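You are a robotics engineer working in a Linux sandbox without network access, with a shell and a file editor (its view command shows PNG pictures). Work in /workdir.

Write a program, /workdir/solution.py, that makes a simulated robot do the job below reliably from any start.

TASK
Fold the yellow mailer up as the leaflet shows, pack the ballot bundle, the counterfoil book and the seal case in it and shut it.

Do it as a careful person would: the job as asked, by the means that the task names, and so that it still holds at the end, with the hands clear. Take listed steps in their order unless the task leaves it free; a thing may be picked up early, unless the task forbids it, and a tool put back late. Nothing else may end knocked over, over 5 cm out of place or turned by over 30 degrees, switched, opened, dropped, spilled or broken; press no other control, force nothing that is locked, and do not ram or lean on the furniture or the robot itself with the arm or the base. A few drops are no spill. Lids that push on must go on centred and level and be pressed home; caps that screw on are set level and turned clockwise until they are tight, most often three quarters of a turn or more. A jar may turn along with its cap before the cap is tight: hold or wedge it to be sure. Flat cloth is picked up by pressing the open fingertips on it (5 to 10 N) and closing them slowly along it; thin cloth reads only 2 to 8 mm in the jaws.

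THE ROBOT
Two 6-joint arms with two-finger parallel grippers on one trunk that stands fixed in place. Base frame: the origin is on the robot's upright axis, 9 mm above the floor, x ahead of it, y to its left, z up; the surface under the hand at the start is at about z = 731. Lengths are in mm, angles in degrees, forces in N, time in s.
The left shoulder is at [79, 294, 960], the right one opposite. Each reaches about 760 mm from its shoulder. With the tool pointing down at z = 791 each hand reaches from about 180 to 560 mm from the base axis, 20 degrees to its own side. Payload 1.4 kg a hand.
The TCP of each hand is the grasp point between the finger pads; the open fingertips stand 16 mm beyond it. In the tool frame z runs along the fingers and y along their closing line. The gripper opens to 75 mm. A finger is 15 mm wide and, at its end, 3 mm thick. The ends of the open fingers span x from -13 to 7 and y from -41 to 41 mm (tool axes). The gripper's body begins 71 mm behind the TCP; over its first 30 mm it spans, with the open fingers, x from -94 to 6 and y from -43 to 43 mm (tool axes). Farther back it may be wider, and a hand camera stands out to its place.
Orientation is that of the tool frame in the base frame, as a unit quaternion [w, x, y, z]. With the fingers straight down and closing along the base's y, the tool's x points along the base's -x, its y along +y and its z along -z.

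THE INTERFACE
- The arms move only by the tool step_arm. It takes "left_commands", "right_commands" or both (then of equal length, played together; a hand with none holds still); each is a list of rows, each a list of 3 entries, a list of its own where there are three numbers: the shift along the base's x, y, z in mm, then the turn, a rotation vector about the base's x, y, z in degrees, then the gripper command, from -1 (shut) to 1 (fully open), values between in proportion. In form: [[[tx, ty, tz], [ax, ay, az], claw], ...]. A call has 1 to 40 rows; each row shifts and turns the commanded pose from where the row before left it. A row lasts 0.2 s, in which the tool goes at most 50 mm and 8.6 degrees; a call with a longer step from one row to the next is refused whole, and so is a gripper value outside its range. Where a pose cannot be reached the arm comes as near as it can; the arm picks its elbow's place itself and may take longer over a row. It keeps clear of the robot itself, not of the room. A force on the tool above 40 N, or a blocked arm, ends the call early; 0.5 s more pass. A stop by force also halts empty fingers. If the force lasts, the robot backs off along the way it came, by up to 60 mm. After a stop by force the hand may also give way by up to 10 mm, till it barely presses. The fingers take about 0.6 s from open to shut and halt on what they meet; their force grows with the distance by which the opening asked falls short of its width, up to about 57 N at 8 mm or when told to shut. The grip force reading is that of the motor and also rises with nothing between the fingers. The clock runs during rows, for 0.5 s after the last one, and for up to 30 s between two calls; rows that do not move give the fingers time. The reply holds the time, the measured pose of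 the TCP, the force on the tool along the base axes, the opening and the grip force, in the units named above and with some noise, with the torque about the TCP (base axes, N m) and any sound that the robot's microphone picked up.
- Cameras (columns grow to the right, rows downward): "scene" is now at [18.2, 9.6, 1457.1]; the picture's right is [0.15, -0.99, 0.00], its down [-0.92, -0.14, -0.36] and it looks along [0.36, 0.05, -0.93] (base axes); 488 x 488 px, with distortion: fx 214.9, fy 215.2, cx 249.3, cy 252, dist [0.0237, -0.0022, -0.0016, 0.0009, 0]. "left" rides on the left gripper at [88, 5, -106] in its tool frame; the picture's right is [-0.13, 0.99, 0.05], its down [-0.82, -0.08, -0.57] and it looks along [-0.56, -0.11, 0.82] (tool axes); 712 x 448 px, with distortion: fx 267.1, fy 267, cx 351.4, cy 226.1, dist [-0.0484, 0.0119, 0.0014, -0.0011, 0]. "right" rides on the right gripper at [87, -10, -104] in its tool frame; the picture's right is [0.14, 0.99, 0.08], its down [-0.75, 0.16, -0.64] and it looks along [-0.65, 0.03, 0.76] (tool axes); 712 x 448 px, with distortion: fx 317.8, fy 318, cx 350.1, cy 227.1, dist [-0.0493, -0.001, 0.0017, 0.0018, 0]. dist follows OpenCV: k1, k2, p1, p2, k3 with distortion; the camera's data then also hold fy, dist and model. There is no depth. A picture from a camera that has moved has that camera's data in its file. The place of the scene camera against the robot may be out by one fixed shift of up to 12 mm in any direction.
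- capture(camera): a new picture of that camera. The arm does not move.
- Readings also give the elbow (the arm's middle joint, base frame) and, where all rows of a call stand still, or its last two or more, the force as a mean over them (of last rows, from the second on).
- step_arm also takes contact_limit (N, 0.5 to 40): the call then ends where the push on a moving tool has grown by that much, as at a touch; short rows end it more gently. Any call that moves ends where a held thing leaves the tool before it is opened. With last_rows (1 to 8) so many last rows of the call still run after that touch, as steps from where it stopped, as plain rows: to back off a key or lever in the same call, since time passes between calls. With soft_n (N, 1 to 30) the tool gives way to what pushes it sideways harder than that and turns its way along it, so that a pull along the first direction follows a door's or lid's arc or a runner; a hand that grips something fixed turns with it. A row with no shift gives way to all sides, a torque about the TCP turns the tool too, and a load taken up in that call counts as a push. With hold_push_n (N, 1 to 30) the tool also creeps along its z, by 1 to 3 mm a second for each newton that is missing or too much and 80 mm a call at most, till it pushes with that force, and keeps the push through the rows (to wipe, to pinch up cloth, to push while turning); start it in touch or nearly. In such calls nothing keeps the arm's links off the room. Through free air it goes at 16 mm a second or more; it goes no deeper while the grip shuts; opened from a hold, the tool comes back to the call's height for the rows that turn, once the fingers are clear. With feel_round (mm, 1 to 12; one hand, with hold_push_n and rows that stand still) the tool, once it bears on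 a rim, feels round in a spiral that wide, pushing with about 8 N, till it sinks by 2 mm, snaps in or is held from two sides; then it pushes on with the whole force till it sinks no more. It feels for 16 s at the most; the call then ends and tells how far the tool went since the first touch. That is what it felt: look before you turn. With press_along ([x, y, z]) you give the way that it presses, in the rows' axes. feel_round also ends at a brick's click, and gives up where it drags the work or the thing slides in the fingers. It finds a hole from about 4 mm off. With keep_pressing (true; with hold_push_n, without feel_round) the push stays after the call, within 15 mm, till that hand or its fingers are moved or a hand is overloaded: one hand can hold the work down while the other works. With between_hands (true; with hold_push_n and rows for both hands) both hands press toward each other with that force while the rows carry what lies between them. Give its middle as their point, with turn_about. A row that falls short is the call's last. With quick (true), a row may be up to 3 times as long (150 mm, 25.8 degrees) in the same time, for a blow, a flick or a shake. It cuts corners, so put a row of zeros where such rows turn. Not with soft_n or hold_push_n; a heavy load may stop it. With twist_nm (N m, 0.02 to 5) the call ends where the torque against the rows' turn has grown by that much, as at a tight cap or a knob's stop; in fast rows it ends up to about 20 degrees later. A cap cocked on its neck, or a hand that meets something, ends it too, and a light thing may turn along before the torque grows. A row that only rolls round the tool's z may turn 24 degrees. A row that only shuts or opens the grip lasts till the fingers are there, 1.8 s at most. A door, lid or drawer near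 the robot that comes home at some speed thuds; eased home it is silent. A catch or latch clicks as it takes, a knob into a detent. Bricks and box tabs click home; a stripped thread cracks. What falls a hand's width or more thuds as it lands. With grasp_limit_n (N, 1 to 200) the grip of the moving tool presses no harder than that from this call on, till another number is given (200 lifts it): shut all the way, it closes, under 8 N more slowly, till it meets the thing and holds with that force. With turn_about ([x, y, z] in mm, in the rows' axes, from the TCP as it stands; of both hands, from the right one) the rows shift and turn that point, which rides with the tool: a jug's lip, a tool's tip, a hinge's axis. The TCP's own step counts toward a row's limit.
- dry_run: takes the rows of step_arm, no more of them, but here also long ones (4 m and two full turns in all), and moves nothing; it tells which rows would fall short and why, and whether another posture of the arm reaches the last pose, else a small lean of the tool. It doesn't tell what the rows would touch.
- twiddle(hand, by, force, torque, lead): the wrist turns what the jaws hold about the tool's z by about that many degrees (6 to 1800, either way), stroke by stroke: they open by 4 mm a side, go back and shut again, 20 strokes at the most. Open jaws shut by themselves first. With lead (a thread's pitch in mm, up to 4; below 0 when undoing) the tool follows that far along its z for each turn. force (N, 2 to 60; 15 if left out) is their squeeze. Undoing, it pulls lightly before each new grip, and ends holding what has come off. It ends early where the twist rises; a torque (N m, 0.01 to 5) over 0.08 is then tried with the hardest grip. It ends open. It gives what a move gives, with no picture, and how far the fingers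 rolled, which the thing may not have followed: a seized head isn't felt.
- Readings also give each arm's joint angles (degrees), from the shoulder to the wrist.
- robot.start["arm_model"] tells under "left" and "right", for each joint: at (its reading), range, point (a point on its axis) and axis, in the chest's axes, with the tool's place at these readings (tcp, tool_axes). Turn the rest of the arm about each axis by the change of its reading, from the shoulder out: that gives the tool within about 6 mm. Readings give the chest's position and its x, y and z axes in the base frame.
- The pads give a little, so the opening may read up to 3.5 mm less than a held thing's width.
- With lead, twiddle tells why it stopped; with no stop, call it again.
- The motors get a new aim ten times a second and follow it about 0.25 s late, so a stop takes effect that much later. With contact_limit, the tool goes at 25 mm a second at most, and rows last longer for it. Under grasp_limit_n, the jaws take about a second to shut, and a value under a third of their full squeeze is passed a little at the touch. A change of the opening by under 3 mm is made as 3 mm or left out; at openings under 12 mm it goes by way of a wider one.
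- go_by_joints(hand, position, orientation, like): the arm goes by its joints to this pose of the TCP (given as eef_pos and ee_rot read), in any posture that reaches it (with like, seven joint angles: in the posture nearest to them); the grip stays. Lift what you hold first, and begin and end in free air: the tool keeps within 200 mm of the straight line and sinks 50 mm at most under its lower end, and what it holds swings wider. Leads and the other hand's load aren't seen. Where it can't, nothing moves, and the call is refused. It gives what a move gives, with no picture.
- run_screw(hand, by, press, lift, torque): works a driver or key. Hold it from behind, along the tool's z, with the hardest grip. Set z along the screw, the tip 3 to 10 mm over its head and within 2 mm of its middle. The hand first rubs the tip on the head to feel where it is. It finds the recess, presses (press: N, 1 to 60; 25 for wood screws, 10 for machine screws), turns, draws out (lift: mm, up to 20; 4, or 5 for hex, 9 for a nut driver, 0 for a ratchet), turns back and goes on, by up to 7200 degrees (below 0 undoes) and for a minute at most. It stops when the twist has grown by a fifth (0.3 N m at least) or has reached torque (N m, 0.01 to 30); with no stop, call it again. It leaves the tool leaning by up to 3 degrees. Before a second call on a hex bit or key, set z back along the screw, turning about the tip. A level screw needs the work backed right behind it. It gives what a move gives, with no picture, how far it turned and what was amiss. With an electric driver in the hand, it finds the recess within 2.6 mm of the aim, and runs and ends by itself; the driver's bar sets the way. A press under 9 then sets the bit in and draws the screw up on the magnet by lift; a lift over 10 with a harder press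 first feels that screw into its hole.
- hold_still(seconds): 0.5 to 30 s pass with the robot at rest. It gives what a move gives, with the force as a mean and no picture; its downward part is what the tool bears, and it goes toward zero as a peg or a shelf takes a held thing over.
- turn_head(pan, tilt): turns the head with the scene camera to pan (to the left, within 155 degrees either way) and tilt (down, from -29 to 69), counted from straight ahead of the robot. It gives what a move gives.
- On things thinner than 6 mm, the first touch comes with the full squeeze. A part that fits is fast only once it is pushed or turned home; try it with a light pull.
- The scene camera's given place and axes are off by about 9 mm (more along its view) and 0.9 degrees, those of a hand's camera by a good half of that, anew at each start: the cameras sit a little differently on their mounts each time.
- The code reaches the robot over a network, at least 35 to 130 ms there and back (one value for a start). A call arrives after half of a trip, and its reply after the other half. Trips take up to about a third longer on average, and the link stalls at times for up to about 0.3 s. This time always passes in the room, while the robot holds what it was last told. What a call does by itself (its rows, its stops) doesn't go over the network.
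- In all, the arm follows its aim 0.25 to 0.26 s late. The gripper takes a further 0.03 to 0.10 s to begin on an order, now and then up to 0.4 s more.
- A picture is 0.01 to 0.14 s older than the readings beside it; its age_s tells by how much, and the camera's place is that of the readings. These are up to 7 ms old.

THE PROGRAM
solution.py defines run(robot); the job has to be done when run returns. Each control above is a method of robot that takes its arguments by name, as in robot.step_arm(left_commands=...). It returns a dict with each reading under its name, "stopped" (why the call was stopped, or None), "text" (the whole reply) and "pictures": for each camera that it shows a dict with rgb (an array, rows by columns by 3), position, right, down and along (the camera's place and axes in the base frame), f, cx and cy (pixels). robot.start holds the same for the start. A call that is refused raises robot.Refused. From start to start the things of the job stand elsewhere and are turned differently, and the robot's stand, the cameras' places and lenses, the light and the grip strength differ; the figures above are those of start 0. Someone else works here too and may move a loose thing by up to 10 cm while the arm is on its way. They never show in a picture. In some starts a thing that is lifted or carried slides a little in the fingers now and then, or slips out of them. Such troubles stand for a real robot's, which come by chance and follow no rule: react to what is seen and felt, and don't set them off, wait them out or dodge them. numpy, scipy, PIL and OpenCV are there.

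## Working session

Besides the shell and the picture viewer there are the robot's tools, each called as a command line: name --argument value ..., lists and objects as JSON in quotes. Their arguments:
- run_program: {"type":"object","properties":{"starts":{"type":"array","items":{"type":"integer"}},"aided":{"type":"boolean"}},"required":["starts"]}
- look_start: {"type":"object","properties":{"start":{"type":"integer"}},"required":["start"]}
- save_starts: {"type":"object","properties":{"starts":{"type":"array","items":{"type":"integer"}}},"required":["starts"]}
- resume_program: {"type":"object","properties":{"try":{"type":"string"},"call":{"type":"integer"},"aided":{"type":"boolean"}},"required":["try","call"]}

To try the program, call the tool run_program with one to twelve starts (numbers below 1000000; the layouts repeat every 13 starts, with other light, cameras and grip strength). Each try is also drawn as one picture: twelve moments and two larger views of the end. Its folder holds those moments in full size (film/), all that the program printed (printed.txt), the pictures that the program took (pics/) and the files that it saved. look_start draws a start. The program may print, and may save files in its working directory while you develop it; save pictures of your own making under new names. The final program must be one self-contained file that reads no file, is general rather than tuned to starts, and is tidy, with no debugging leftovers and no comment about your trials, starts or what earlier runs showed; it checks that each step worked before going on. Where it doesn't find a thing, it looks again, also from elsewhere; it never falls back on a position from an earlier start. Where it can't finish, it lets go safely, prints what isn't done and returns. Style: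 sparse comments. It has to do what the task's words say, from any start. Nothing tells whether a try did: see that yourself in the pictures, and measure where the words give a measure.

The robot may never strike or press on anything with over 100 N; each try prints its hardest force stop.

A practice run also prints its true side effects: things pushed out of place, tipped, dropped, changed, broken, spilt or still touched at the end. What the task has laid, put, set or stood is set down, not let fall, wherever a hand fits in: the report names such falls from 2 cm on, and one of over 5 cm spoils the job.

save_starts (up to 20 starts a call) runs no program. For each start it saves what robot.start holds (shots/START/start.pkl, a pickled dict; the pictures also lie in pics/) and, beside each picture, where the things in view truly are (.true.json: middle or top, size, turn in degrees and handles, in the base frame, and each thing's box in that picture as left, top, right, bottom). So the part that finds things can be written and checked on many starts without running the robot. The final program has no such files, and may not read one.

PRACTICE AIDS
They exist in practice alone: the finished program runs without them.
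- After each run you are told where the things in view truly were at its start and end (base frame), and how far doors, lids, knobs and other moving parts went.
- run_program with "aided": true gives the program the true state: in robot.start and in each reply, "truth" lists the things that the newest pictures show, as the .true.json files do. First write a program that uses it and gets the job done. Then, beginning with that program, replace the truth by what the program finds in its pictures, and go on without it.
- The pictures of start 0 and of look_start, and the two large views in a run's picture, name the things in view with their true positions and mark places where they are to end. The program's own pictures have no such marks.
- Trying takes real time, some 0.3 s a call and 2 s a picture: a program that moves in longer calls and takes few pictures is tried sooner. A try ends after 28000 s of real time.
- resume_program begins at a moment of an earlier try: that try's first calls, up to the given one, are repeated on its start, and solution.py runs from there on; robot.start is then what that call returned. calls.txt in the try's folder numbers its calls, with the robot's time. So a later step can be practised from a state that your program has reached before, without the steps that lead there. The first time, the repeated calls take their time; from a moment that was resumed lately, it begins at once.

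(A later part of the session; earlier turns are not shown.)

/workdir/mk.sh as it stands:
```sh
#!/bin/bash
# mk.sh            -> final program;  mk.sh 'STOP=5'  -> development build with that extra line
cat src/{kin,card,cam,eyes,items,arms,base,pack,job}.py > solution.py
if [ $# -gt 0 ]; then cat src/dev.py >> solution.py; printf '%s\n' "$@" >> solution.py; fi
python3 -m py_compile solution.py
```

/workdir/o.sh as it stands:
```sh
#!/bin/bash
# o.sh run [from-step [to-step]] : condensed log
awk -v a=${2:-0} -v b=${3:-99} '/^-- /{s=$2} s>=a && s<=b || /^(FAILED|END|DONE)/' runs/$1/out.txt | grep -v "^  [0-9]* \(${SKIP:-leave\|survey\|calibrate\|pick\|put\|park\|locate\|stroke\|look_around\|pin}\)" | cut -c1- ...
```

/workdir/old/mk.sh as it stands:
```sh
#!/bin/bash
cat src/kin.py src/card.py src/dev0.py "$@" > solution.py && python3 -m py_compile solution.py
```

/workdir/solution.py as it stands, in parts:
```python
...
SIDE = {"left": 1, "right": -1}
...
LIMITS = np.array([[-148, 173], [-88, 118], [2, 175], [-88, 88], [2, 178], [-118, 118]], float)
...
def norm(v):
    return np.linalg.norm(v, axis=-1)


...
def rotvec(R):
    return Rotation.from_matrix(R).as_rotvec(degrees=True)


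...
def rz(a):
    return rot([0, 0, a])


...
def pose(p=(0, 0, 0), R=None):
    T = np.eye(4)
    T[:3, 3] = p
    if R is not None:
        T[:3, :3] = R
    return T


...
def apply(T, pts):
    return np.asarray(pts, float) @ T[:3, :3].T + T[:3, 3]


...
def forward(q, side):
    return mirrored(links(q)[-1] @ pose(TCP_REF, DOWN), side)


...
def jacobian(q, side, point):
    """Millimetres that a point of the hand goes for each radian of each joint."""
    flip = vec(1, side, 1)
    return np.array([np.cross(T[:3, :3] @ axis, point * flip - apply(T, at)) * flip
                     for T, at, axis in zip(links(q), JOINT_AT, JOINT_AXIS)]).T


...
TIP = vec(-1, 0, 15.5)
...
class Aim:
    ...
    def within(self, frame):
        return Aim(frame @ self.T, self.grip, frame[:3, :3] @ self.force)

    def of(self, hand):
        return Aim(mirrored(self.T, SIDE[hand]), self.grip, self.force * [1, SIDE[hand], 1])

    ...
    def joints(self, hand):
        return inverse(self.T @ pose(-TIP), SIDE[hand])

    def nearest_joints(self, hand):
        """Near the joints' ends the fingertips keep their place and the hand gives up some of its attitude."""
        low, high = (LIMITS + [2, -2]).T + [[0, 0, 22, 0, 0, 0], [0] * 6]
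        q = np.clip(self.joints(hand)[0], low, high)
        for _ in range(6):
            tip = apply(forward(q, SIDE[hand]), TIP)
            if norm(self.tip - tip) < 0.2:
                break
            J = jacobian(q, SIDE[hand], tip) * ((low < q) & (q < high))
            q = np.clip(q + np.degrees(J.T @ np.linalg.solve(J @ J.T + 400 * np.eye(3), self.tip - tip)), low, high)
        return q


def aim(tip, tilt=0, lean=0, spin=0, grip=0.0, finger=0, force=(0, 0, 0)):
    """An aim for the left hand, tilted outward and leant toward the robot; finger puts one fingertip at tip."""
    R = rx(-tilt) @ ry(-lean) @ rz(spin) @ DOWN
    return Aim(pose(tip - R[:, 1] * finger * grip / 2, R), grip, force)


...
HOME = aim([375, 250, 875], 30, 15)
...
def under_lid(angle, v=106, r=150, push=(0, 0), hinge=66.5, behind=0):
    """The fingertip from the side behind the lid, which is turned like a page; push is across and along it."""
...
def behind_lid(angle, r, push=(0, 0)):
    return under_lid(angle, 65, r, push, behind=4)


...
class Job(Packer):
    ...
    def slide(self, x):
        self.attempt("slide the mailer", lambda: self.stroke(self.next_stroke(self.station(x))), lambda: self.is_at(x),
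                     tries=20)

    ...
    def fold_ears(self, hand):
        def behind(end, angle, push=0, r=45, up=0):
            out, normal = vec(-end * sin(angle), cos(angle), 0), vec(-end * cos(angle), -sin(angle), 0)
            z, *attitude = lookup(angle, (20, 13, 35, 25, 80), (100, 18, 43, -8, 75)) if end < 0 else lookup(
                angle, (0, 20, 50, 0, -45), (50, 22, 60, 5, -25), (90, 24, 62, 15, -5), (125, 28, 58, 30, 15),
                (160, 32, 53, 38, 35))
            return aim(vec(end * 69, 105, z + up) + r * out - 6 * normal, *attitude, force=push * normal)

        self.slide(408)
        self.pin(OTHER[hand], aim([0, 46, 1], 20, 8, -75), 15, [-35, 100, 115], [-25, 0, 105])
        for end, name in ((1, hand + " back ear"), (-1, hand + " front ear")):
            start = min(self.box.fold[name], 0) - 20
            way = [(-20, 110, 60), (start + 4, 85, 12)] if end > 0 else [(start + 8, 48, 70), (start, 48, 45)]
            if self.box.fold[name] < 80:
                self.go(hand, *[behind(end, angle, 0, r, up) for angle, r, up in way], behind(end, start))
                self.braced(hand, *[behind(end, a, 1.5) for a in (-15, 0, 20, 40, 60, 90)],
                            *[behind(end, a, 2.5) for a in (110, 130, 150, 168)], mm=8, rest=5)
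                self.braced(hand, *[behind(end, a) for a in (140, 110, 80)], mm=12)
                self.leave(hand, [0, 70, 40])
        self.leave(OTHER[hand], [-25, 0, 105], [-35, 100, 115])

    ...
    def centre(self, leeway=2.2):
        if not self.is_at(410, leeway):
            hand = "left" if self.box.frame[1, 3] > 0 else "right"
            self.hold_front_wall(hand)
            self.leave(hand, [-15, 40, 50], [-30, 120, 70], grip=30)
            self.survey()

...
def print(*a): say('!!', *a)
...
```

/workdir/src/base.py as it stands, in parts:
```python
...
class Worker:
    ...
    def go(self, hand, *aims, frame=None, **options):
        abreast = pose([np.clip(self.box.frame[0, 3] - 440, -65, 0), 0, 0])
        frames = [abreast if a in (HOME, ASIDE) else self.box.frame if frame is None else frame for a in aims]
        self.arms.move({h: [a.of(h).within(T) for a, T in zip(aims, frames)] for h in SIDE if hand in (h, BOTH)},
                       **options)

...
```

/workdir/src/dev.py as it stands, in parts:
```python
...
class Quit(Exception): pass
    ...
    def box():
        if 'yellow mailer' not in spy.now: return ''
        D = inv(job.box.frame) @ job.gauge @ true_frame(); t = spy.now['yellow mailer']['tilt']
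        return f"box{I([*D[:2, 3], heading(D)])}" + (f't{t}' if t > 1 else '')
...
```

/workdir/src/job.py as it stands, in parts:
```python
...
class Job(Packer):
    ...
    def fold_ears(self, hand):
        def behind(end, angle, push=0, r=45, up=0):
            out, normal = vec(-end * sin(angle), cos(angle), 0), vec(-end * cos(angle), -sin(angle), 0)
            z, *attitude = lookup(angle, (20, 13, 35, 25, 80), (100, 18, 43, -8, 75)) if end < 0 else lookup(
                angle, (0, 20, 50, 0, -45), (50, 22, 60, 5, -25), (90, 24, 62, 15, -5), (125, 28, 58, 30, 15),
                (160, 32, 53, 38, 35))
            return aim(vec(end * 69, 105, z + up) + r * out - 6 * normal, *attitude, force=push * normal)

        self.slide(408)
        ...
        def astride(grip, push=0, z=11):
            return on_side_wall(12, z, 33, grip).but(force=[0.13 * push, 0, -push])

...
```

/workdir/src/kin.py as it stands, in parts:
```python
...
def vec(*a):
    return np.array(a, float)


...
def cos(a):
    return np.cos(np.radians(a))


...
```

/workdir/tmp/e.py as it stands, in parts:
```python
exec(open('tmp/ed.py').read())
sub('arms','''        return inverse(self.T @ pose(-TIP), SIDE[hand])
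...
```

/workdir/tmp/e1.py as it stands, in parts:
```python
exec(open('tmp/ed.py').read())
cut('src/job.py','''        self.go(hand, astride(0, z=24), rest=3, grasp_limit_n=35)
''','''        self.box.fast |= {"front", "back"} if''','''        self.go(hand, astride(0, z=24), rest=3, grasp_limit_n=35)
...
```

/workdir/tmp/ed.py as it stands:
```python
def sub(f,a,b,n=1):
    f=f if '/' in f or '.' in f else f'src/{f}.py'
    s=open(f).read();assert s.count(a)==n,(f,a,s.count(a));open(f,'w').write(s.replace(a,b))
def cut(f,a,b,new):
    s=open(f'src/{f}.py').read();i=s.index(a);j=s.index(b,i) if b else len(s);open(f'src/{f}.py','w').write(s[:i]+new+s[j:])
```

```bash
cd /workdir && sed -i "s#cut('src/job.py'#cut('job'#" tmp/e1.py && python3 tmp/e1.py && grep ' see ' runs/082_start4/out.txt | tail -3 | cut -c1-150; cat src/kin.py | sed -n '95,170p'; cat fake.py
```

```text
 * 393 see 0.81 [430 -111 7] box[0 1 -2] f=88/88 b=85/84 lo=108/nan lt=102/22 li=-41/nan
 * 413 see 0.79 [417 -118 11] box[1 0 -1] f=91/88 b=84/84 lo=99/nan lt=133/22 li=20/nan
 * 413 see 0.79 [417 -118 11] box[1 0 -1] f=91/88 b=85/84 lo=99/nan lt=131/22 li=22/nan
def apply(T, pts):
    return np.asarray(pts, float) @ T[:3, :3].T + T[:3, 3]


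def about(point, turn):
    R = rot(turn)
    return pose(np.asarray(point, float) - R @ point, R)


def mirrored(T, side=-1):
    M = np.diag([1.0, side, 1.0, 1.0])
    return M @ T @ M


def blend(A, B, s):
    return pose(A[:3, 3] + s * (B[:3, 3] - A[:3, 3]), rot(s * rotvec(B[:3, :3] @ A[:3, :3].T)) @ A[:3, :3])


def twist(A, B):
    """The small move from pose A to pose B, as a shift and a turn about the origin."""
    D = B @ inv(A)
    return np.r_[D[:3, 3], D[2, 1], D[0, 2], D[1, 0]]


def reading(reply, hand):
    w, x, y, z = reply[hand + "_ee_rot"]
    return pose(reply[hand + "_eef_pos"], Rotation.from_quat([x, y, z, w]).as_matrix())


def links(q):
    frames, T = [], np.eye(4)
    for at, axis, a in zip(JOINT_AT, JOINT_AXIS, q - Q_REF):
        T = T @ about(at, axis * a)
        frames.append(T)
    return frames


def forward(q, side):
    return mirrored(links(q)[-1] @ pose(TCP_REF, DOWN), side)


def inverse(T, side):
    """Joint angles for a tool pose, and how many degrees they keep from their ends."""
    T = mirrored(T, side)
    w = apply(T, [-44, 0, -166.3]) - [60, 300, 960]
    turn = atan(w[1], w[0])
    M = rz(-turn) @ T[:3, :3] @ DOWN
    pitch, swing, roll = atan(M[0, 2], M[2, 2]), atan(-M[1, 2], np.hypot(M[1, 0], M[1, 1])), atan(M[1, 0], M[1, 1])
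    r, z = np.hypot(w[0], w[1]) - 20 + 74 * sin(pitch), w[2] + 74 * cos(pitch)
    fore, span = np.hypot(245, 60), np.hypot(r, z)
    bend = np.degrees(np.arccos(np.clip((span ** 2 - 264 ** 2 - fore ** 2) / (2 * 264 * fore), -1, 1)))
    q2 = atan(r, z) - atan(fore * sin(bend), 264 + fore * cos(bend))
    q3 = bend + atan(60, 245)
    q = vec(-turn, q2, q3, pitch + 180 - q2 - q3, 90 + swing, roll)
    return q, min(np.min(q - LIMITS[:, 0]), np.min(LIMITS[:, 1] - q), 264 + fore - span)


def jacobian(q, side, point):
    """Millimetres that a point of the hand goes for each radian of each joint."""
    flip = vec(1, side, 1)
    return np.array([np.cross(T[:3, :3] @ axis, point * flip - apply(T, at)) * flip
                     for T, at, axis in zip(links(q), JOINT_AT, JOINT_AXIS)]).T


def bulk(q, side, opening):
    """Balls (centre, radius) that fill the gripper, and those that fill the rest of the arm."""
    gripper = [(x, y, -85, 33) for x in (-20, -70) for y in (-25, 25)]
    for z, out, radius, xs in ((12, 2, 6, (0,)), (3, 4, 7, (1, -9)), (-7, 6, 9, (0, -14)), (-19, 8, 11, (-2, -16, -30)),
                               (-35, 11, 15, (-4, -26, -48)), (-56, 14, 22, (-8, -44, -80))):
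        gripper += [(x, s * (opening / 2 + out), z, radius) for x in xs for s in (1, -1)]
    wrist = [(-44, 0, z, 38) for z in range(-240, -100, 30)] + [(-90, 0, -166, 42), (95, 0, -118, 30)]
    balls = np.array(gripper + wrist + [(x, 0, -117, 15) for x in (10, 30, 50, 70)], float)
    balls[:, :3] = apply(forward(q, side), balls[:, :3])
    joints = [apply(T, at) * [1, side, 1] for T, at in zip(links(q), JOINT_AT)]
    arm = [(*p, 68) for a, b in zip(joints[1:3], joints[2:4]) for p in np.linspace(a, b, 7)]
    return balls[:len(gripper)], np.vstack([balls[len(gripper):], arm])
# offline check of solution.py: reach, self-collision and table clearance with an ideal robot
import sys,pickle,numpy as np
from scipy.spatial import cKDTree
exec(open('solution.py').read())
def edges(lo,hi,n=7):
    P=[];c=np.array([lo,hi],float)
    for ax in range(3):
        for i in(0,1):
            for j in(0,1):
                p=np.zeros((n,3));p[:,ax]=np.linspace(c[0,ax],c[1,ax],n);p[:,(ax+1)%3]=c[i,(ax+1)%3];p[:,(ax+2)%3]=c[j,(ax+2)%3];P.append(p)
    return np.vstack(P)
def cloud(p):
    bx0,bx1,by,bz0,bz1,fy,fx,fz,cx0,cx1,cy,cz0,cz1,mr,mz,ty=p
    P=[edges([bx0,-by,bz0],[bx1,by,bz1]),edges([cx0,-cy,cz0],[cx1,cy,cz1],4),edges([-44-mr,-mr,-101],[-44+mr,mr,mz]),np.linspace([0,0,-110],[88,0,-110],6)]
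    for s in(1,-1): P+=[np.linspace([3,s*ty,16],[6,s*fy,fz],8),np.linspace([-7,s*ty,16],[fx,s*fy,fz],8),np.linspace([6,s*fy,fz],[fx,s*fy,fz],6)]
    return np.vstack(P)
CL=cloud([-104,6,54,-63,-117,76,-95,-59,63,104,22,-99,-138,28,-225,45]);TREE=cKDTree(CL)
REAL=np.vstack([edges([-94,-45,-71],[6,45,-101]),edges([65,-22,-90],[105,22,-130])])
def plate(T):
    P=apply(T,CL);dx=P[:,0]-152;dz=np.maximum(800-P[:,2],P[:,2]-850)
    return (np.hypot(np.maximum(dx,0),np.maximum(dz,0))+np.minimum(np.maximum(dx,dz),0)).min()
def hands(A,B): return TREE.query(apply(inv(A)@B,CL))[0].min()-5

exec(open('tmp/clear.py').read())
import builtins,inspect
class Rob:
    Refused=ValueError;start=pickle.load(open('shots/0/start.pkl','rb'))
def check(y0,only=None,dx=0,card=False,yaw=None,z=741.5,lim=6):
    job=Job(Rob());A=job.arms;out={};st=dict(busy=(),name='')
    job.station=lambda x:pose([x+dx,y0,z],rz(y0/15 if yaw is None else yaw))
    def slide(x): job.box.frame=job.station(x);job.go(BOTH,HOME)
    job.slide=slide;job.centre=lambda *a:0;job.glance=lambda *a,**k:0;job.survey=lambda *a,**k:job.go(BOTH,HOME);job.miss=lambda h:vec(0,0,6)*(job.here(h).tip[2]<-5)
    A.take_stock=lambda *h:0;A.opening=lambda h:9 if abs(job.here(h).tip[1])>90 else 3
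    def move(paths,mm=30,deg=6,rest=0,**k):
        f=next(f for f in inspect.stack(0)[1:] if f.function not in('go','braced','travel','step'));S=A.rows(paths,mm,deg,0);W={};A.clicks=2
        def note(k,v,lim):
            if v<lim: W[k]=min(W.get(k,99),round(v))
        for i in range(1,len(next(iter(S.values())))):
            for h in S:
                a=A.aim[h]=S[h][i];T=a.T@pose(-TIP);q,m=a.joints(h);j=np.minimum(q-LIMITS[:,0],LIMITS[:,1]-q)
                note(h[0]+(f' q{j.argmin()+1}' if j.min()<=m else ' reach'),m,lim);note(h[0]+' plate',plate(T),lim+12);note(h[0]+' table',apply(T,REAL)[:,2].min()-z+1.5,5)
                if card:
                    for c,d in clearance(inv(job.box.frame)@a.T,a.grip,job.box.fold,[n for n in NAMES if any(hangs_on(n,b) for b in st['busy'])],6).items():
                        flat=abs(folded(np.eye(4),job.box.fold)[NAMES.index(c.split('/')[1])][2,2])>.999
                        if not((flat or A.aim[h].grip==0 and ('front' in c or 'outer' in c or 'inner' in c)) and c.startswith(('tip','finger'))): note(h[0]+' '+c,d,6)
            note('hands',hands(*[a.T@pose(-TIP) for a in A.aim.values()]),25)
            B=[bulk(a.joints(h)[0],SIDE[h],a.grip)[1] for h,a in A.aim.items()]
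            note('arms',(norm(B[0][:,None,:3]-B[1][:,:3])-B[0][:,None,3]-B[1][:,3]).min()+20,10)
        if W and f.function!='slide':
            o=out.setdefault(st['name']+'/'+f.function+f':{f.lineno-f.frame.f_code.co_firstlineno}',{})
            for k,v in W.items(): o[k]=min(o.get(k,99),v)
    A.move=move;A.at=lambda h:A.aim[h].T
    ears=lambda h,a:{h+' back ear':a,h+' front ear':a};side=lambda h:{h+' '+k:90 for k in('outer','top','inner','back ear','front ear')}
    for name,args,after,extra in (('lift_wing',(),{'left wing':21},{}),('crease_front',(),{'front':21,'back':0},{}),('raise_front',(),{'front':83,'left front ear':-36,'right front ear':-36},{}),('crease_back',(),{'back':29},{}),('raise_back',(),{'back':82,'left back ear':-13,'right back ear':-13},{}),
        ('fold_ears',('right',),ears('right',93),{}),('fold_ears',('left',),ears('left',93),{}),('first_side',(),side('left'),dict(front=90,back=90)),('second_side',(),side('right'),{}),('spread',('left',0),{},{}),
        ('fold_wing',('left',),{'left wing':93},{}),('fold_wing',('right',),{'right wing':93},{}),('crease_tuck',(),{'tuck':41},{}),('shut',(),{'lid':90},{})):
        st.update(name=name+''.join(str(a)[0] for a in args),busy=list(after))
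        if name=='spread': slide(410)
        if not only or name in only: getattr(job,name)(*args);job.go(BOTH,HOME)
        job.box.fold.update(after,**extra)
    for k,v in out.items(): builtins.print(y0,k,v)
if __name__=='__main__': exec(sys.argv[1])
```

```bash
cd /workdir && cat > tmp/e1.py <<'E'
exec(open('tmp/ed.py').read())
sub('arms','J = jacobian(q, SIDE[hand], tip) * ((low < q) & (q < high))','J = jacobian(q, SIDE[hand], tip) * ((low < q) & (q < high)) * [1, 1, 1, 1, 0, 0]')
sub('job','''            self.slide(408)
        self.arms.clicks = 0''','''            self.slide(408)
        else:
            self.centre(1.5)
        self.arms.clicks = 0''')
E
python3 tmp/e1.py; ./mk.sh; cat > tmp/nj.py <<'E'
exec(open('solution.py').read())
np.set_printoptions(precision=0,suppress=True,linewidth=200)
print(LIMITS.T)
for F in (pose([417,-118,741],rz(11)),pose([408,0,741],rz(0))):
  for a in (HOME,aim([100, 220, 130], 60, 25), under_lid(58, 190, 130), behind_lid(58, 130),behind_lid(92,130)):
    b=a.of('right').within(F if a is not HOME else pose([-30,0,0]))
    q=b.nearest_joints('right');T=forward(q,-1)
    print(b.joints('right')[0],q,apply(T,TIP)-b.tip,round(norm(rotvec(T[:3,:3]@b.T[:3,:3].T))))
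E
python3 tmp/nj.py; ./mk.sh 'STOP=13' 'ONCE=2'
```

```text
[[-148.  -88.    2.  -88.    2. -118.]
 [ 173.  118.  175.   88.  178.  118.]]
[ -9.   5. 126.  37.  59.  -1.] [ -9.   5. 126.  37.  59.  -1.] [-0. -0.  0.] 0
[-20.  76.  25.  84.  27. -19.] [-20.  75.  26.  84.  27. -19.] [-0.  0.  0.] 0
[-16.  94.  14. 131.  16. -62.] [-17.  79.  26.  86.  16. -62.] [-18.  -1.   4.] 48
[ -4.  91.  14.  84.   8. -11.] [ -4.  84.  26.  68.   8. -11.] [-0. -0.  0.] 11
[ -5.  65.  57.  75.  17. -20.] [ -5.  65.  57.  75.  17. -20.] [ 0. -0.  0.] 0
[ -9.   5. 126.  37.  59.  -1.] [ -9.   5. 126.  37.  59.  -1.] [-0. -0.  0.] 0
[-11.  36. 103.  10.  32.  21.] [-11.  36. 103.  10.  32.  21.] [-0. -0.  0.] 0
[-9. 60. 80.  9.  9. 29.] [-9. 60. 80.  9.  9. 29.] [-0.  0.  0.] 0
[  6.  60.  91. -38.  21.  67.] [  6.  60.  91. -38.  21.  67.] [ 0. -0.  0.] 0
[  8.  42. 109. -20.  24.  48.] [  8.  42. 109. -20.  24.  48.] [-0.  0.  0.] 0
```

resume_program --try "082_start7" --call 219 --aided true

```text
start 7: the program ran to its end; ended at 539 s after 67 calls; force stops 0; side effects: none; picture: runs/083_start7/film.png
truly, at the start (base frame, mm): yellow mailer middle [408.0, 133.0, 742.0], turned -112.0 degrees; ballot bundle middle [374.0, -290.0, 749.0], turned 0.0 degrees; yellow mailer inside top [411.0, 132.0, 744.0], turned -112.0 degrees; counterfoil book middle [297.0, 485.0, 749.0], turned 135.0 degrees; seal case middle [449.0, 475.0, 749.0], turned -91.0 degrees; yellow mailer right wall top middle [338.0, -38.0, 742.0], turned to 0.0 degrees (shut 90.0, open 0.0); yellow mailer right front ear middle [262.0, 47.0, 742.0], turned to -0.0 degrees (shut 90.0, open 0.0); yellow mailer right inner wall middle [323.0, -74.0, 742.0], turned to 0.0 degrees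 (shut 90.0, open 0.0); yellow mailer right outer wall middle [353.0, -1.0, 742.0], turned to -0.0 degrees (shut 90.0, open 0.0); yellow mailer right back ear middle [451.0, -30.0, 742.0], turned to 0.0 degrees (shut 90.0, open 0.0); yellow mailer left front ear middle [365.0, 297.0, 742.0], turned to -0.0 degrees (shut 90.0, open 0.0); yellow mailer front wall middle [312.0, 172.0, 742.0], turned to 0.0 degrees (shut 90.0, open 0.0); yellow mailer back wall middle [503.0, 94.0, 742.0], turned to -0.0 degrees (shut 90.0, open 0.0); yellow mailer left outer wall middle [462.0, 267.0, 742.0], turned to 0.0 degrees (shut 90.0, open 0.0); yellow mailer left wall top middle [478.0, 304.0, 742.0], turned to 0.0 degrees (shut 90.0, open 0.0); yellow mailer right lid wing middle [550.0, -60.0, 742.0], turned to 0.0 degrees (shut 90.0, open 0.0)
truly, at the end (base frame, mm): yellow mailer middle [420.0, 6.0, 742.0], turned -89.0 degrees; ballot bundle middle [387.0, -289.0, 749.0], turned -2.0 degrees; yellow mailer inside top [424.0, 6.0, 744.0], turned -89.0 degrees; counterfoil book middle [297.0, 485.0, 749.0], turned 135.0 degrees; seal case middle [449.0, 475.0, 749.0], turned -91.0 degrees; yellow mailer left wall top middle [418.0, 111.0, 816.0], turned to 82.7 degrees (shut 90.0, open 0.0); yellow mailer left lid wing middle [476.0, 129.0, 881.0], turned to 22.0 degrees (shut 90.0, open 0.0); yellow mailer right wall top middle [423.0, -100.0, 816.0], turned to 87.6 degrees (shut 90.0, open 0.0); yellow mailer left front ear middle [381.0, 110.0, 778.0], turned to 89.6 degrees (shut 90.0, open 0.0); yellow mailer right front ear middle [386.0, -100.0, 778.0], turned to 89.6 degrees (shut 90.0, open 0.0); yellow mailer left outer wall middle [418.0, 114.0, 779.0], turned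 to 89.7 degrees (shut 90.0, open 0.0); yellow mailer left inner wall middle [418.0, 107.0, 780.0], turned to 96.6 degrees (shut 90.0, open 0.0); yellow mailer right outer wall middle [423.0, -103.0, 779.0], turned to 89.6 degrees (shut 90.0, open 0.0); yellow mailer right lid wing middle [491.0, -117.0, 881.0], turned to 1.4 degrees (shut 90.0, open 0.0); yellow mailer right inner wall middle [422.0, -96.0, 780.0], turned to 91.8 degrees (shut 90.0, open 0.0); yellow mailer left back ear middle [455.0, 111.0, 778.0], turned to 89.6 degrees (shut 90.0, open 0.0)
truly, parts that move: yellow mailer right wall top turns from 90 (shut) to 0 (open) degrees: 0 at the start, -0.3 to 93.5 on the way, 87.6 at the end; yellow mailer right front ear turns from 90 (shut) to 0 (open) degrees: -0 at the start, -75.1 to 172 on the way, 89.6 at the end; yellow mailer right inner wall turns from 90 (shut) to 0 (open) degrees: 0 at the start, 0 to 110.3 on the way, 91.8 at the end; yellow mailer right outer wall turns from 90 (shut) to 0 (open) degrees: -0 at the start, -0 to 90.3 on the way, 89.6 at the end; yellow mailer right back ear turns from 90 (shut) to 0 (open) degrees: 0 at the start, -29.7 to 167.3 on the way, 89.6 at the end; yellow mailer left front ear turns from 90 (shut) to 0 (open) degrees: -0 at the start, -75.1 to 171.9 on the way, 89.6 at the end; yellow mailer front wall turns from 90 (shut) to 0 (open) degrees: 0 at the start, 0 to 160.6 on the way, 88.8 at the end; yellow mailer back wall turns from 90 (shut) to 0 (open) degrees: -0 at the start, -0.8 to 149.5 on the way, 88.7 at the end
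```

resume_program --try "082_start2" --call 241 --aided true

```text
start 2: the program ran to its end; ended at 623 s after 88 calls; force stops 0; side effects: none; picture: runs/084_start2/film.png
truly, at the start (base frame, mm): yellow mailer middle [405.0, 147.0, 744.0], turned -83.0 degrees; ballot bundle middle [606.0, 421.0, 750.0], turned 79.0 degrees; yellow mailer inside top [409.0, 148.0, 745.0], turned -83.0 degrees; counterfoil book middle [472.0, -287.0, 750.0], turned -18.0 degrees; seal case middle [417.0, 557.0, 750.0], turned -45.0 degrees; yellow mailer right front ear middle [319.0, 2.0, 744.0], turned to -0.0 degrees (shut 90.0, open 0.0); yellow mailer left wall top middle [384.0, 331.0, 744.0], turned to 0.0 degrees (shut 90.0, open 0.0); yellow mailer front wall middle [303.0, 136.0, 744.0], turned to 0.0 degrees (shut 90.0, open 0.0); yellow mailer left inner wall middle [379.0, 370.0, 744.0], turned to 0.0 degrees (shut 90.0, open 0.0); yellow mailer left outer wall middle [388.0, 291.0, 744.0], turned to 0.0 degrees (shut 90.0, open 0.0); yellow mailer left front ear middle [288.0, 270.0, 744.0], turned to -0.0 degrees (shut 90.0, open 0.0); yellow mailer right outer wall middle [422.0, 3.0, 744.0], turned to -0.0 degrees (shut 90.0, open 0.0); yellow mailer right wall top middle [426.0, -36.0, 744.0], turned to 0.0 degrees (shut 90.0, open 0.0); yellow mailer right inner wall middle [431.0, -75.0, 744.0], turned to 0.0 degrees (shut 90.0, open 0.0); yellow mailer left back ear middle [490.0, 293.0, 744.0], turned to 0.0 degrees (shut 90.0, open 0.0); yellow mailer right back ear middle [521.0, 25.0, 744.0], turned to 0.0 degrees (shut 90.0, open 0.0)
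truly, at the end (base frame, mm): yellow mailer middle [410.0, 2.0, 744.0], turned -89.0 degrees; ballot bundle middle [603.0, 421.0, 750.0], turned 13.0 degrees; yellow mailer inside top [414.0, 2.0, 745.0], turned -89.0 degrees; counterfoil book middle [496.0, -303.0, 750.0], turned -15.0 degrees; seal case middle [417.0, 557.0, 750.0], turned -45.0 degrees; yellow mailer left wall top middle [409.0, 107.0, 817.0], turned to 85.5 degrees (shut 90.0, open 0.0); yellow mailer left lid wing middle [467.0, 125.0, 882.0], turned to 22.0 degrees (shut 90.0, open 0.0); yellow mailer right wall top middle [411.0, -103.0, 817.0], turned to 89.1 degrees (shut 90.0, open 0.0); yellow mailer left front ear middle [372.0, 107.0, 779.0], turned to 89.6 degrees (shut 90.0, open 0.0); yellow mailer right front ear middle [374.0, -103.0, 779.0], turned to 89.6 degrees (shut 90.0, open 0.0); yellow mailer left outer wall middle [409.0, 111.0, 780.0], turned to 89.6 degrees (shut 90.0, open 0.0); yellow mailer left inner wall middle [409.0, 104.0, 781.0], turned to 93.9 degrees (shut 90.0, open 0.0); yellow mailer right lid wing middle [479.0, -122.0, 882.0], turned to 1.3 degrees (shut 90.0, open 0.0); yellow mailer right outer wall middle [411.0, -106.0, 780.0], turned to 89.6 degrees (shut 90.0, open 0.0); yellow mailer right inner wall middle [411.0, -99.0, 781.0], turned to 90.4 degrees (shut 90.0, open 0.0); yellow mailer left back ear middle [446.0, 108.0, 779.0], turned to 89.6 degrees (shut 90.0, open 0.0)
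truly, parts that move: yellow mailer right front ear turns from 90 (shut) to 0 (open) degrees: -0 at the start, -70.3 to 172 on the way, 89.6 at the end; yellow mailer left wall top turns from 90 (shut) to 0 (open) degrees: 0 at the start, -0.1 to 86.9 on the way, 85.5 at the end; yellow mailer front wall turns from 90 (shut) to 0 (open) degrees: 0 at the start, 0 to 159.2 on the way, 88.9 at the end; yellow mailer left inner wall turns from 90 (shut) to 0 (open) degrees: 0 at the start, 0 to 110.4 on the way, 93.9 at the end; yellow mailer left outer wall turns from 90 (shut) to 0 (open) degrees: 0 at the start, 0 to 90.4 on the way, 89.6 at the end; yellow mailer left front ear turns from 90 (shut) to 0 (open) degrees: -0 at the start, -70.3 to 172 on the way, 89.6 at the end; yellow mailer right outer wall turns from 90 (shut) to 0 (open) degrees: -0 at the start, -0 to 90.3 on the way, 89.6 at the end; yellow mailer right wall top turns from 90 (shut) to 0 (open) degrees: 0 at the start, -0.3 to 95.5 on the way, 89.1 at the end
```

```bash
cd /workdir && python3 tmp/tab.py 40 083_start7 084_start2 | grep -v latc | cut -c1-120
```

```text
## 083_start7
239 l roll o90.2 t69.4 i110.7 v101.9 z4.9 fnan b91.1 fe90 be90 F1 g8.6 q58 tl0 
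242 l seat o90.1 t68.3 i111.7 v101.9 z5.0 f87.5 b91.0 fe90 be90 F1 g8.6 q35 tl0 
243 l seat o89.7 t67.4 i106.7 v94.7 z5.6 f87.5 b91.0 fe90 be90 F-0 g14.8 q1 tl0 
244 l seat o89.8 t67.5 i107.9 v96.3 z5.4 f87.5 b90.9 fe90 be90 F5 g14.8 q1 tl0 
247 l seat o89.7 t70.4 i105.2 v96.4 z5.1 f87.5 b88.5 fe90 be90 F19 g14.8 q0 tl0 
248 l seat o90.0 t71.9 i108.2 v101.9 z4.6 f87.0 b87.6 fe90 be90 F19 g9.4 q26 tl0 
249 l seat o89.6 t84.4 i95.0 v100.7 z3.2 f87.4 b87.6 fe90 be90 F19 g14.8 q0 tl1 CLICKCLICK
270 r roll o90.3 t70.7 i103.3 v94.4 z5.1 f88.0 bnan fe90 be90 F2 g12.9 q29 tl0 
271 r seat o89.9 t71.5 i108.6 v101.9 z4.7 f87.6 bnan fe90 be90 F4 g8.6 q31 tl0 
272 r seat o89.9 t69.4 i109.4 v100.4 z5.0 f87.6 bnan fe90 be90 F1 g14.8 q0 tl0 
273 r seat o89.9 t69.4 i109.4 v100.4 z5.0 f87.6 bnan fe90 be90 F6 g14.8 q0 tl0 
276 r seat o89.9 t69.7 i109.1 v100.4 z4.9 f87.6 bnan fe90 be90 F18 g14.8 q0 tl0 
277 r seat o90.3 t68.8 i110.3 v100.7 z5.0 f87.6 bnan fe90 be90 F20 g9.8 q24 tl0 
278 r seat o89.6 t87.6 i91.8 v100.7 z2.8 f88.6 bnan fe90 be90 F16 g14.8 q0 tl0 CLICKCLICK
## 084_start2
262 l roll o90.0 t70.3 i109.8 v101.9 z4.8 f87.5 b91.1 fe90 be90 F2 g8.7 q59 tl0 
265 l seat o90.0 t69.6 i110.4 v101.8 z4.9 f87.5 b91.0 fe90 be90 F4 g8.7 q37 tl0 
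266 l seat o89.6 t68.9 i104.4 v93.7 z5.6 f87.5 b90.9 fe90 be90 F1 g15.0 q1 tl0 
267 l seat o89.6 t70.8 i104.1 v95.6 z5.1 f87.5 b90.6 fe90 be90 F4 g15.0 q2 tl0 
270 l seat o89.6 t70.9 i104.0 v95.5 z5.1 f87.5 b88.3 fe90 be90 F18 g15.0 q2 tl0 
271 l seat o90.0 t69.8 i106.0 v96.7 z5.1 f87.5 b88.3 fe90 be90 F20 g13.3 q18 tl0 
272 l seat o89.7 t70.6 i105.3 v96.8 z5.0 f87.5 b88.3 fe90 be90 F17 g16.2 q0 tl0 
273 l seat o89.9 t69.7 i106.5 v97.2 z5.1 f87.5 b88.3 fe90 be90 F21 g12.9 q12 tl0 
274 l seat o89.7 t70.3 i105.9 v97.2 z5.0 f87.5 b88.3 fe90 be90 F18 g15.8 q0 tl0 
275 l seat o89.9 t72.9 i107.2 v101.8 z4.5 f87.3 b87.6 fe90 be90 F20 g8.8 q36 tl0 
276 l seat o89.6 t86.8 i92.6 v100.7 z2.9 f87.3 b87.6 fe90 be90 F18 g14.6 q0 tl1 CLICKCLICK
301 r roll o90.2 t69.5 i110.6 v101.9 z4.9 f87.1 bnan fe90 be90 F1 g8.3 q58 tl0 
302 r seat o90.0 t69.4 i110.6 v101.8 z4.9 f87.2 bnan fe90 be90 F2 g8.7 q37 tl0 
303 r seat o89.6 t71.2 i103.5 v95.3 z5.1 f87.2 bnan fe90 be90 F1 g14.6 q0 tl0 
304 r seat o89.6 t71.5 i102.9 v94.9 z5.1 f87.2 b87.1 fe90 be90 F7 g15.3 q4 tl0 
307 r seat o89.6 t71.6 i102.9 v95.0 z5.1 f87.2 b87.1 fe90 be90 F18 g15.1 q3 tl0 
308 r seat o89.9 t70.0 i105.8 v96.7 z5.1 f87.2 b87.2 fe90 be90 F20 g13.1 q17 tl0 
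309 r seat o89.6 t70.6 i105.2 v96.7 z5.1 f87.3 b87.2 fe90 be90 F17 g15.8 q0 tl0 
310 r seat o90.2 t69.4 i106.6 v96.9 z5.1 f87.3 b87.2 fe90 be90 F20 g12.8 q13 tl0 
311 r seat o89.6 t70.5 i105.6 v97.0 z5.0 f87.3 b87.2 fe90 be90 F16 g15.6 q0 tl0 
312 r seat o90.3 t68.8 i110.2 v100.6 z5.0 f87.3 bnan fe90 be90 F24 g9.5 q31 tl0 
313 r seat o89.9 t69.6 i109.4 v100.6 z4.9 f87.3 b87.2 fe90 be90 F21 g14.5 q0 tl0 
314 r seat o90.3 t68.8 i110.3 v100.7 z5.0 f87.3 bnan fe90 be90 F22 g10.0 q10 tl0 
315 r seat o89.9 t69.6 i109.4 v100.6 z4.9 f87.4 b87.3 fe90 be90 F23 g15.0 q0 tl0 
316 r seat o89.9 t71.2 i109.0 v102.0 z4.7 f87.4 bnan fe90 be90 F21 g8.7 q38 tl0 
317 r seat o89.8 t69.8 i109.1 v100.5 z4.9 f87.4 b87.3 fe90 be90 F22 g14.5 q0 tl0 
318 r seat o90.3 t68.8 i110.2 v100.6 z5.0 f87.4 bnan fe90 be90 F23 g9.7 q31 tl0 
319 r seat o89.9 t69.6 i109.4 v100.6 z4.9 f87.4 b87.3 fe90 be90 F23 g14.5 q0 tl0 
320 r seat o89.8 t81.2 i99.1 v101.9 z3.6 f88.5 bnan fe90 be90 F21 g9.2 q13 tl0 CLICKCLICK
321 r seat o89.6 t89.3 i90.3 v100.9 z2.6 f88.8 bnan fe90 be90 F22 g15.1 q0 tl0 
```

```bash
cd /workdir && SKIP='survey\|let_go\|leave\|stroke' W=170 ./o.sh 082_start12 9 10 | head -70
```

```text
-- 9 fold the right ears in
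 * 277 see 0.96 [409 0 0] box[1 0 0]
  278 pin l[0 46 10]e[-3 1 -4]F[0 0 0]g0 box[1 0 0] b=78
  281 pin l[0 46 1]e[-6 4 0]F[-2 1 19]g0 box[1 0 0] 
 * 282 see 0.95 [409 -1 0] box[1 2 -1] lbe=-1/-12
  283 fold_ears r[97 141 20]e[1 1 0]F[5 1 -1]g0 box[1 2 -1] 
  284 fold_ears r[54 62 32]e[10 3 6]F[-2 1 2]g0 l[0 48 1]e[-8 2 0]F[0 1 19]g0 box[1 2 -1] b=70 rbe=162
  285 fold_ears r[26 119 24]e[1 1 0]F[-1 -1 0]g0 l[0 48 1]e[-6 4 0]F[-2 1 20]g0 box[1 2 -1] rbe=86
  287 fold_ears r[-97 141 13]e[-1 -1 -1]F[-1 1 2]g0 box[1 2 -1] 
  288 fold_ears r[-54 62 18]e[-10 0 0]F[2 1 -1]g0 l[0 48 1]e[-5 4 0]F[-3 2 21]g0 box[1 2 -1] f=72 rfe=172
  289 fold_ears r[-26 119 17]e[0 0 1]F[2 0 -2]g0 l[0 48 1]e[-6 4 0]F[-1 0 22]g0 box[1 2 -1] rfe=92
 * 295 see 0.95 [408 0 0] box[1 0 -1] f=70/nan b=69/nan lbe=-1/-12 rfe=94/92 rbe=86/86
== 9 call 296 t=498
-- 10 fold the left ears in
  297 pin r[0 46 10]e[-3 3 -4]F[-1 1 1]g0 box[1 0 -1] 
  300 pin r[0 46 1]e[-4 5 1]F[-1 0 20]g0 box[1 0 -1] 
 * 301 see 0.90 [411 2 0] box[-2 -2 -1]
  302 fold_ears l[91 145 20]e[2 6 -2]F[4 1 -1]g0 box[-2 -2 -1] lbe=-8
  303 fold_ears l[54 62 32]e[9 3 1]F[-1 1 1]g0 r[-3 48 1]e[-7 3 1]F[1 1 19]g0 box[-2 -2 -1] b=57 lbe=157
  304 fold_ears l[26 119 24]e[1 -1 -1]F[-1 -1 1]g0 r[-3 48 1]e[-5 4 1]F[-2 1 20]g0 box[-2 -2 -1] lbe=84
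  >> 306 ['stopped in row 17 (left hand): the force on the tool passed its limit at 40 N (the readings are from after the stop); the commanded pose is now the measured on
  306 fold_ears l[-98 140 56]e[0 0 0]F[-1 0 0]g0 box[3 -10 -2] b=60
!! fold the left back ear and the left front ear: stopped in row 17 (left hand): the force on the tool passed its limit at 40 N (the readings are from after the stop); th
 * 316 see 0.95 [415 -7 -1] box[-1 -1 0] f=67/nan b=61/nan lfe=-6/-10 lbe=84/84
  317 pin r[0 46 10]e[-4 2 -4]F[-1 0 2]g0 box[-1 -1 0] 
  320 pin r[0 46 1]e[-6 3 1]F[-1 2 20]g0 box[-1 -1 0] 
 * 321 see 0.91 [415 -7 -2] box[-1 0 0] lfe=-6/-10
  322 fold_ears l[-94 143 13]e[10 0 6]F[0 1 3]g0 box[-2 1 0] f=52 lfe=-5
  323 fold_ears l[-54 62 18]e[-15 0 1]F[2 0 -1]g0 r[0 46 1]e[-5 4 1]F[-3 1 21]g0 box[-2 1 0] f=67 lfe=-8
  324 fold_ears l[-26 119 17]e[0 1 1]F[1 0 -1]g0 r[0 46 1]e[-6 3 1]F[-1 1 22]g0 box[-2 1 0] 
 * 330 see 0.97 [414 -7 -1] box[-1 0 -1] f=66/nan b=61/nan lfe=-8/-8 lbe=84/84
  331 pin r[0 46 10]e[-7 2 -6]F[-2 1 1]g0 box[-1 0 -1] 
  334 pin r[0 46 1]e[-7 2 1]F[0 1 21]g0 box[-1 0 -1] 
 * 335 see 0.95 [415 -5 -1] box[-2 -2 -1]
  336 fold_ears l[-95 142 13]e[11 0 6]F[0 2 3]g0 box[-3 -2 0] f=51 lfe=-5
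  337 fold_ears l[-54 62 18]e[-15 0 -1]F[2 0 -1]g0 r[-1 48 1]e[-6 2 1]F[-3 2 20]g0 box[-3 -2 0] f=67 lfe=-8
  338 fold_ears l[-26 119 17]e[-1 0 0]F[0 0 -1]g0 r[-1 48 1]e[-7 1 1]F[-1 2 21]g0 box[-3 -2 0] 
 * 344 see 0.97 [413 -6 0] box[-1 0 0] f=65/nan b=61/nan lfe=-7/-8 lbe=83/84
FAILED 10 fold the left ears in could not fold the left back ear and the left front ear
END f=67 b=60 lfe=-8 lbe=84 lw=24 rfe=92 rbe=86 wall 665
```

```bash
cd /workdir && cat > tmp/e1.py <<'E'
exec(open('tmp/ed.py').read())
sub('job','''        self.go(hand, astride(15, 14), rest=2)
        for push, squeeze in ((14, 22), (14, 12), (17, 30), (17, 15), (20, 40), (20, 20), (20, 12)):
''','''        self.go(hand, astride(15, 13), rest=2)
        for push, squeeze in 2 * ((13, 40), (13, 12), (10, 45), (10, 12), (16, 55), (16, 12), (7, 25), (20, 55), (20, 14)):
''')
sub('job','''            return aim(vec(end * 69, 105, z + up) + r * out - 6 * normal, *attitude, force=push * normal)
''','''            overhang = up * cos(self.box.fold["front"]) * (end < 0)
            return aim(vec(end * 69 - overhang, 105, z + up) + r * out - 6 * normal, *attitude - vec(0, 0.4 * overhang, 0),
                       force=push * normal)
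''')
E
python3 tmp/e1.py; ./mk.sh; for p in "83 -36" "70 -8" "60 -8" "70 -36" "80 -50"; do set -- $p; echo "f=$1 ear=$2"; sed "s/{'front':83,'left front ear':-36,'right front ear':-36}/{'front':$1,'left front ear':$2,'right front ear':$2}/" fake.py > tmp/fake2.py; python3 tmp/fake2.py 'check(0,["fold_ears"],dx=-5,lim=8)' | grep earsl; done; grep -h -A1 '^-- 9' runs/08[02]*/out.txt >/dev/null; for r in runs/08[02]*; do grep -B1 '^== [689] ' $r/out.txt | grep see | sed 's/.*box[^ ]* [^ ]* [^ ]*//' | tr '\n' '|' | cut -c1-200; echo; done
```

```text
f=83 ear=-36
0 fold_earsl/fold_ears:16 {'l q3': 5}
0 fold_earsl/fold_ears:17 {'l q3': 7}
f=70 ear=-8
f=60 ear=-8
f=70 ear=-36
0 fold_earsl/fold_ears:16 {'l q3': 5}
0 fold_earsl/fold_ears:17 {'l q3': 7}
f=80 ear=-50
0 fold_earsl/fold_ears:16 {'l q3': 4, 'l q6': 4}
0 fold_earsl/fold_ears:17 {'l q6': 6, 'l q3': 7}
 f=82/84 lfe=-35/-35 rfe=-36/-35| b=84/nan| f=81/nan b=72/nan rfe=91/92 rbe=89/90|

 f=82/84 lfe=-34/-34 rfe=-34/-34| b=84/nan| f=81/nan b=72/nan rfe=92/92 rbe=88/88|

 f=83/84 lfe=-36/-36 rfe=-35/-36| b=85/nan| f=80/nan b=72/nan rfe=93/93 rbe=90/90|



 f=82/84 lfe=-33/-33 rfe=-33/-33| b=85/nan| f=80/nan b=72/nan rfe=93/93 rbe=89/89|

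 f=80/82 lfe=-4/-4 rfe=-3/-4| b=84/nan| f=68/nan b=72/nan rfe=91/90 rbe=88/88|

 f=82/84 lfe=-12/-10 rfe=-10/-10| b=84/nan lbe=-1/-12| f=70/nan b=69/nan lbe=-1/-12 rfe=94/92 rbe=86/86|

 f=81/83 lfe=-34/-34 rfe=-34/-34| b=85/nan| f=80/nan b=72/nan rfe=94/93 rbe=88/88|

 f=80/83 lfe=-30/-32 rfe=-31/-32| b=84/nan| f=80/nan b=70/nan rfe=92/93 rbe=88/89|

 f=84/86 lfe=-38/-38 rfe=-36/-38| b=85/nan| f=81/nan b=72/nan rfe=92/93 rbe=87/88|

 f=81/83 lfe=-34/-33 rfe=-32/-33| b=84/nan| f=80/nan b=70/nan rfe=93/93 rbe=89/89|

 f=79/81 lfe=-18/-18 rfe=-17/-18| b=84/nan| f=74/nan b=72/nan rfe=93/92 rbe=86/86|

 f=83/85 lfe=-36/-37 rfe=-37/-37| b=85/nan| f=81/nan b=72/nan rfe=92/93 rbe=89/89|
```

```bash
cd /workdir && ./mk.sh 'ONCE=3'
```

```text
(no output)
```

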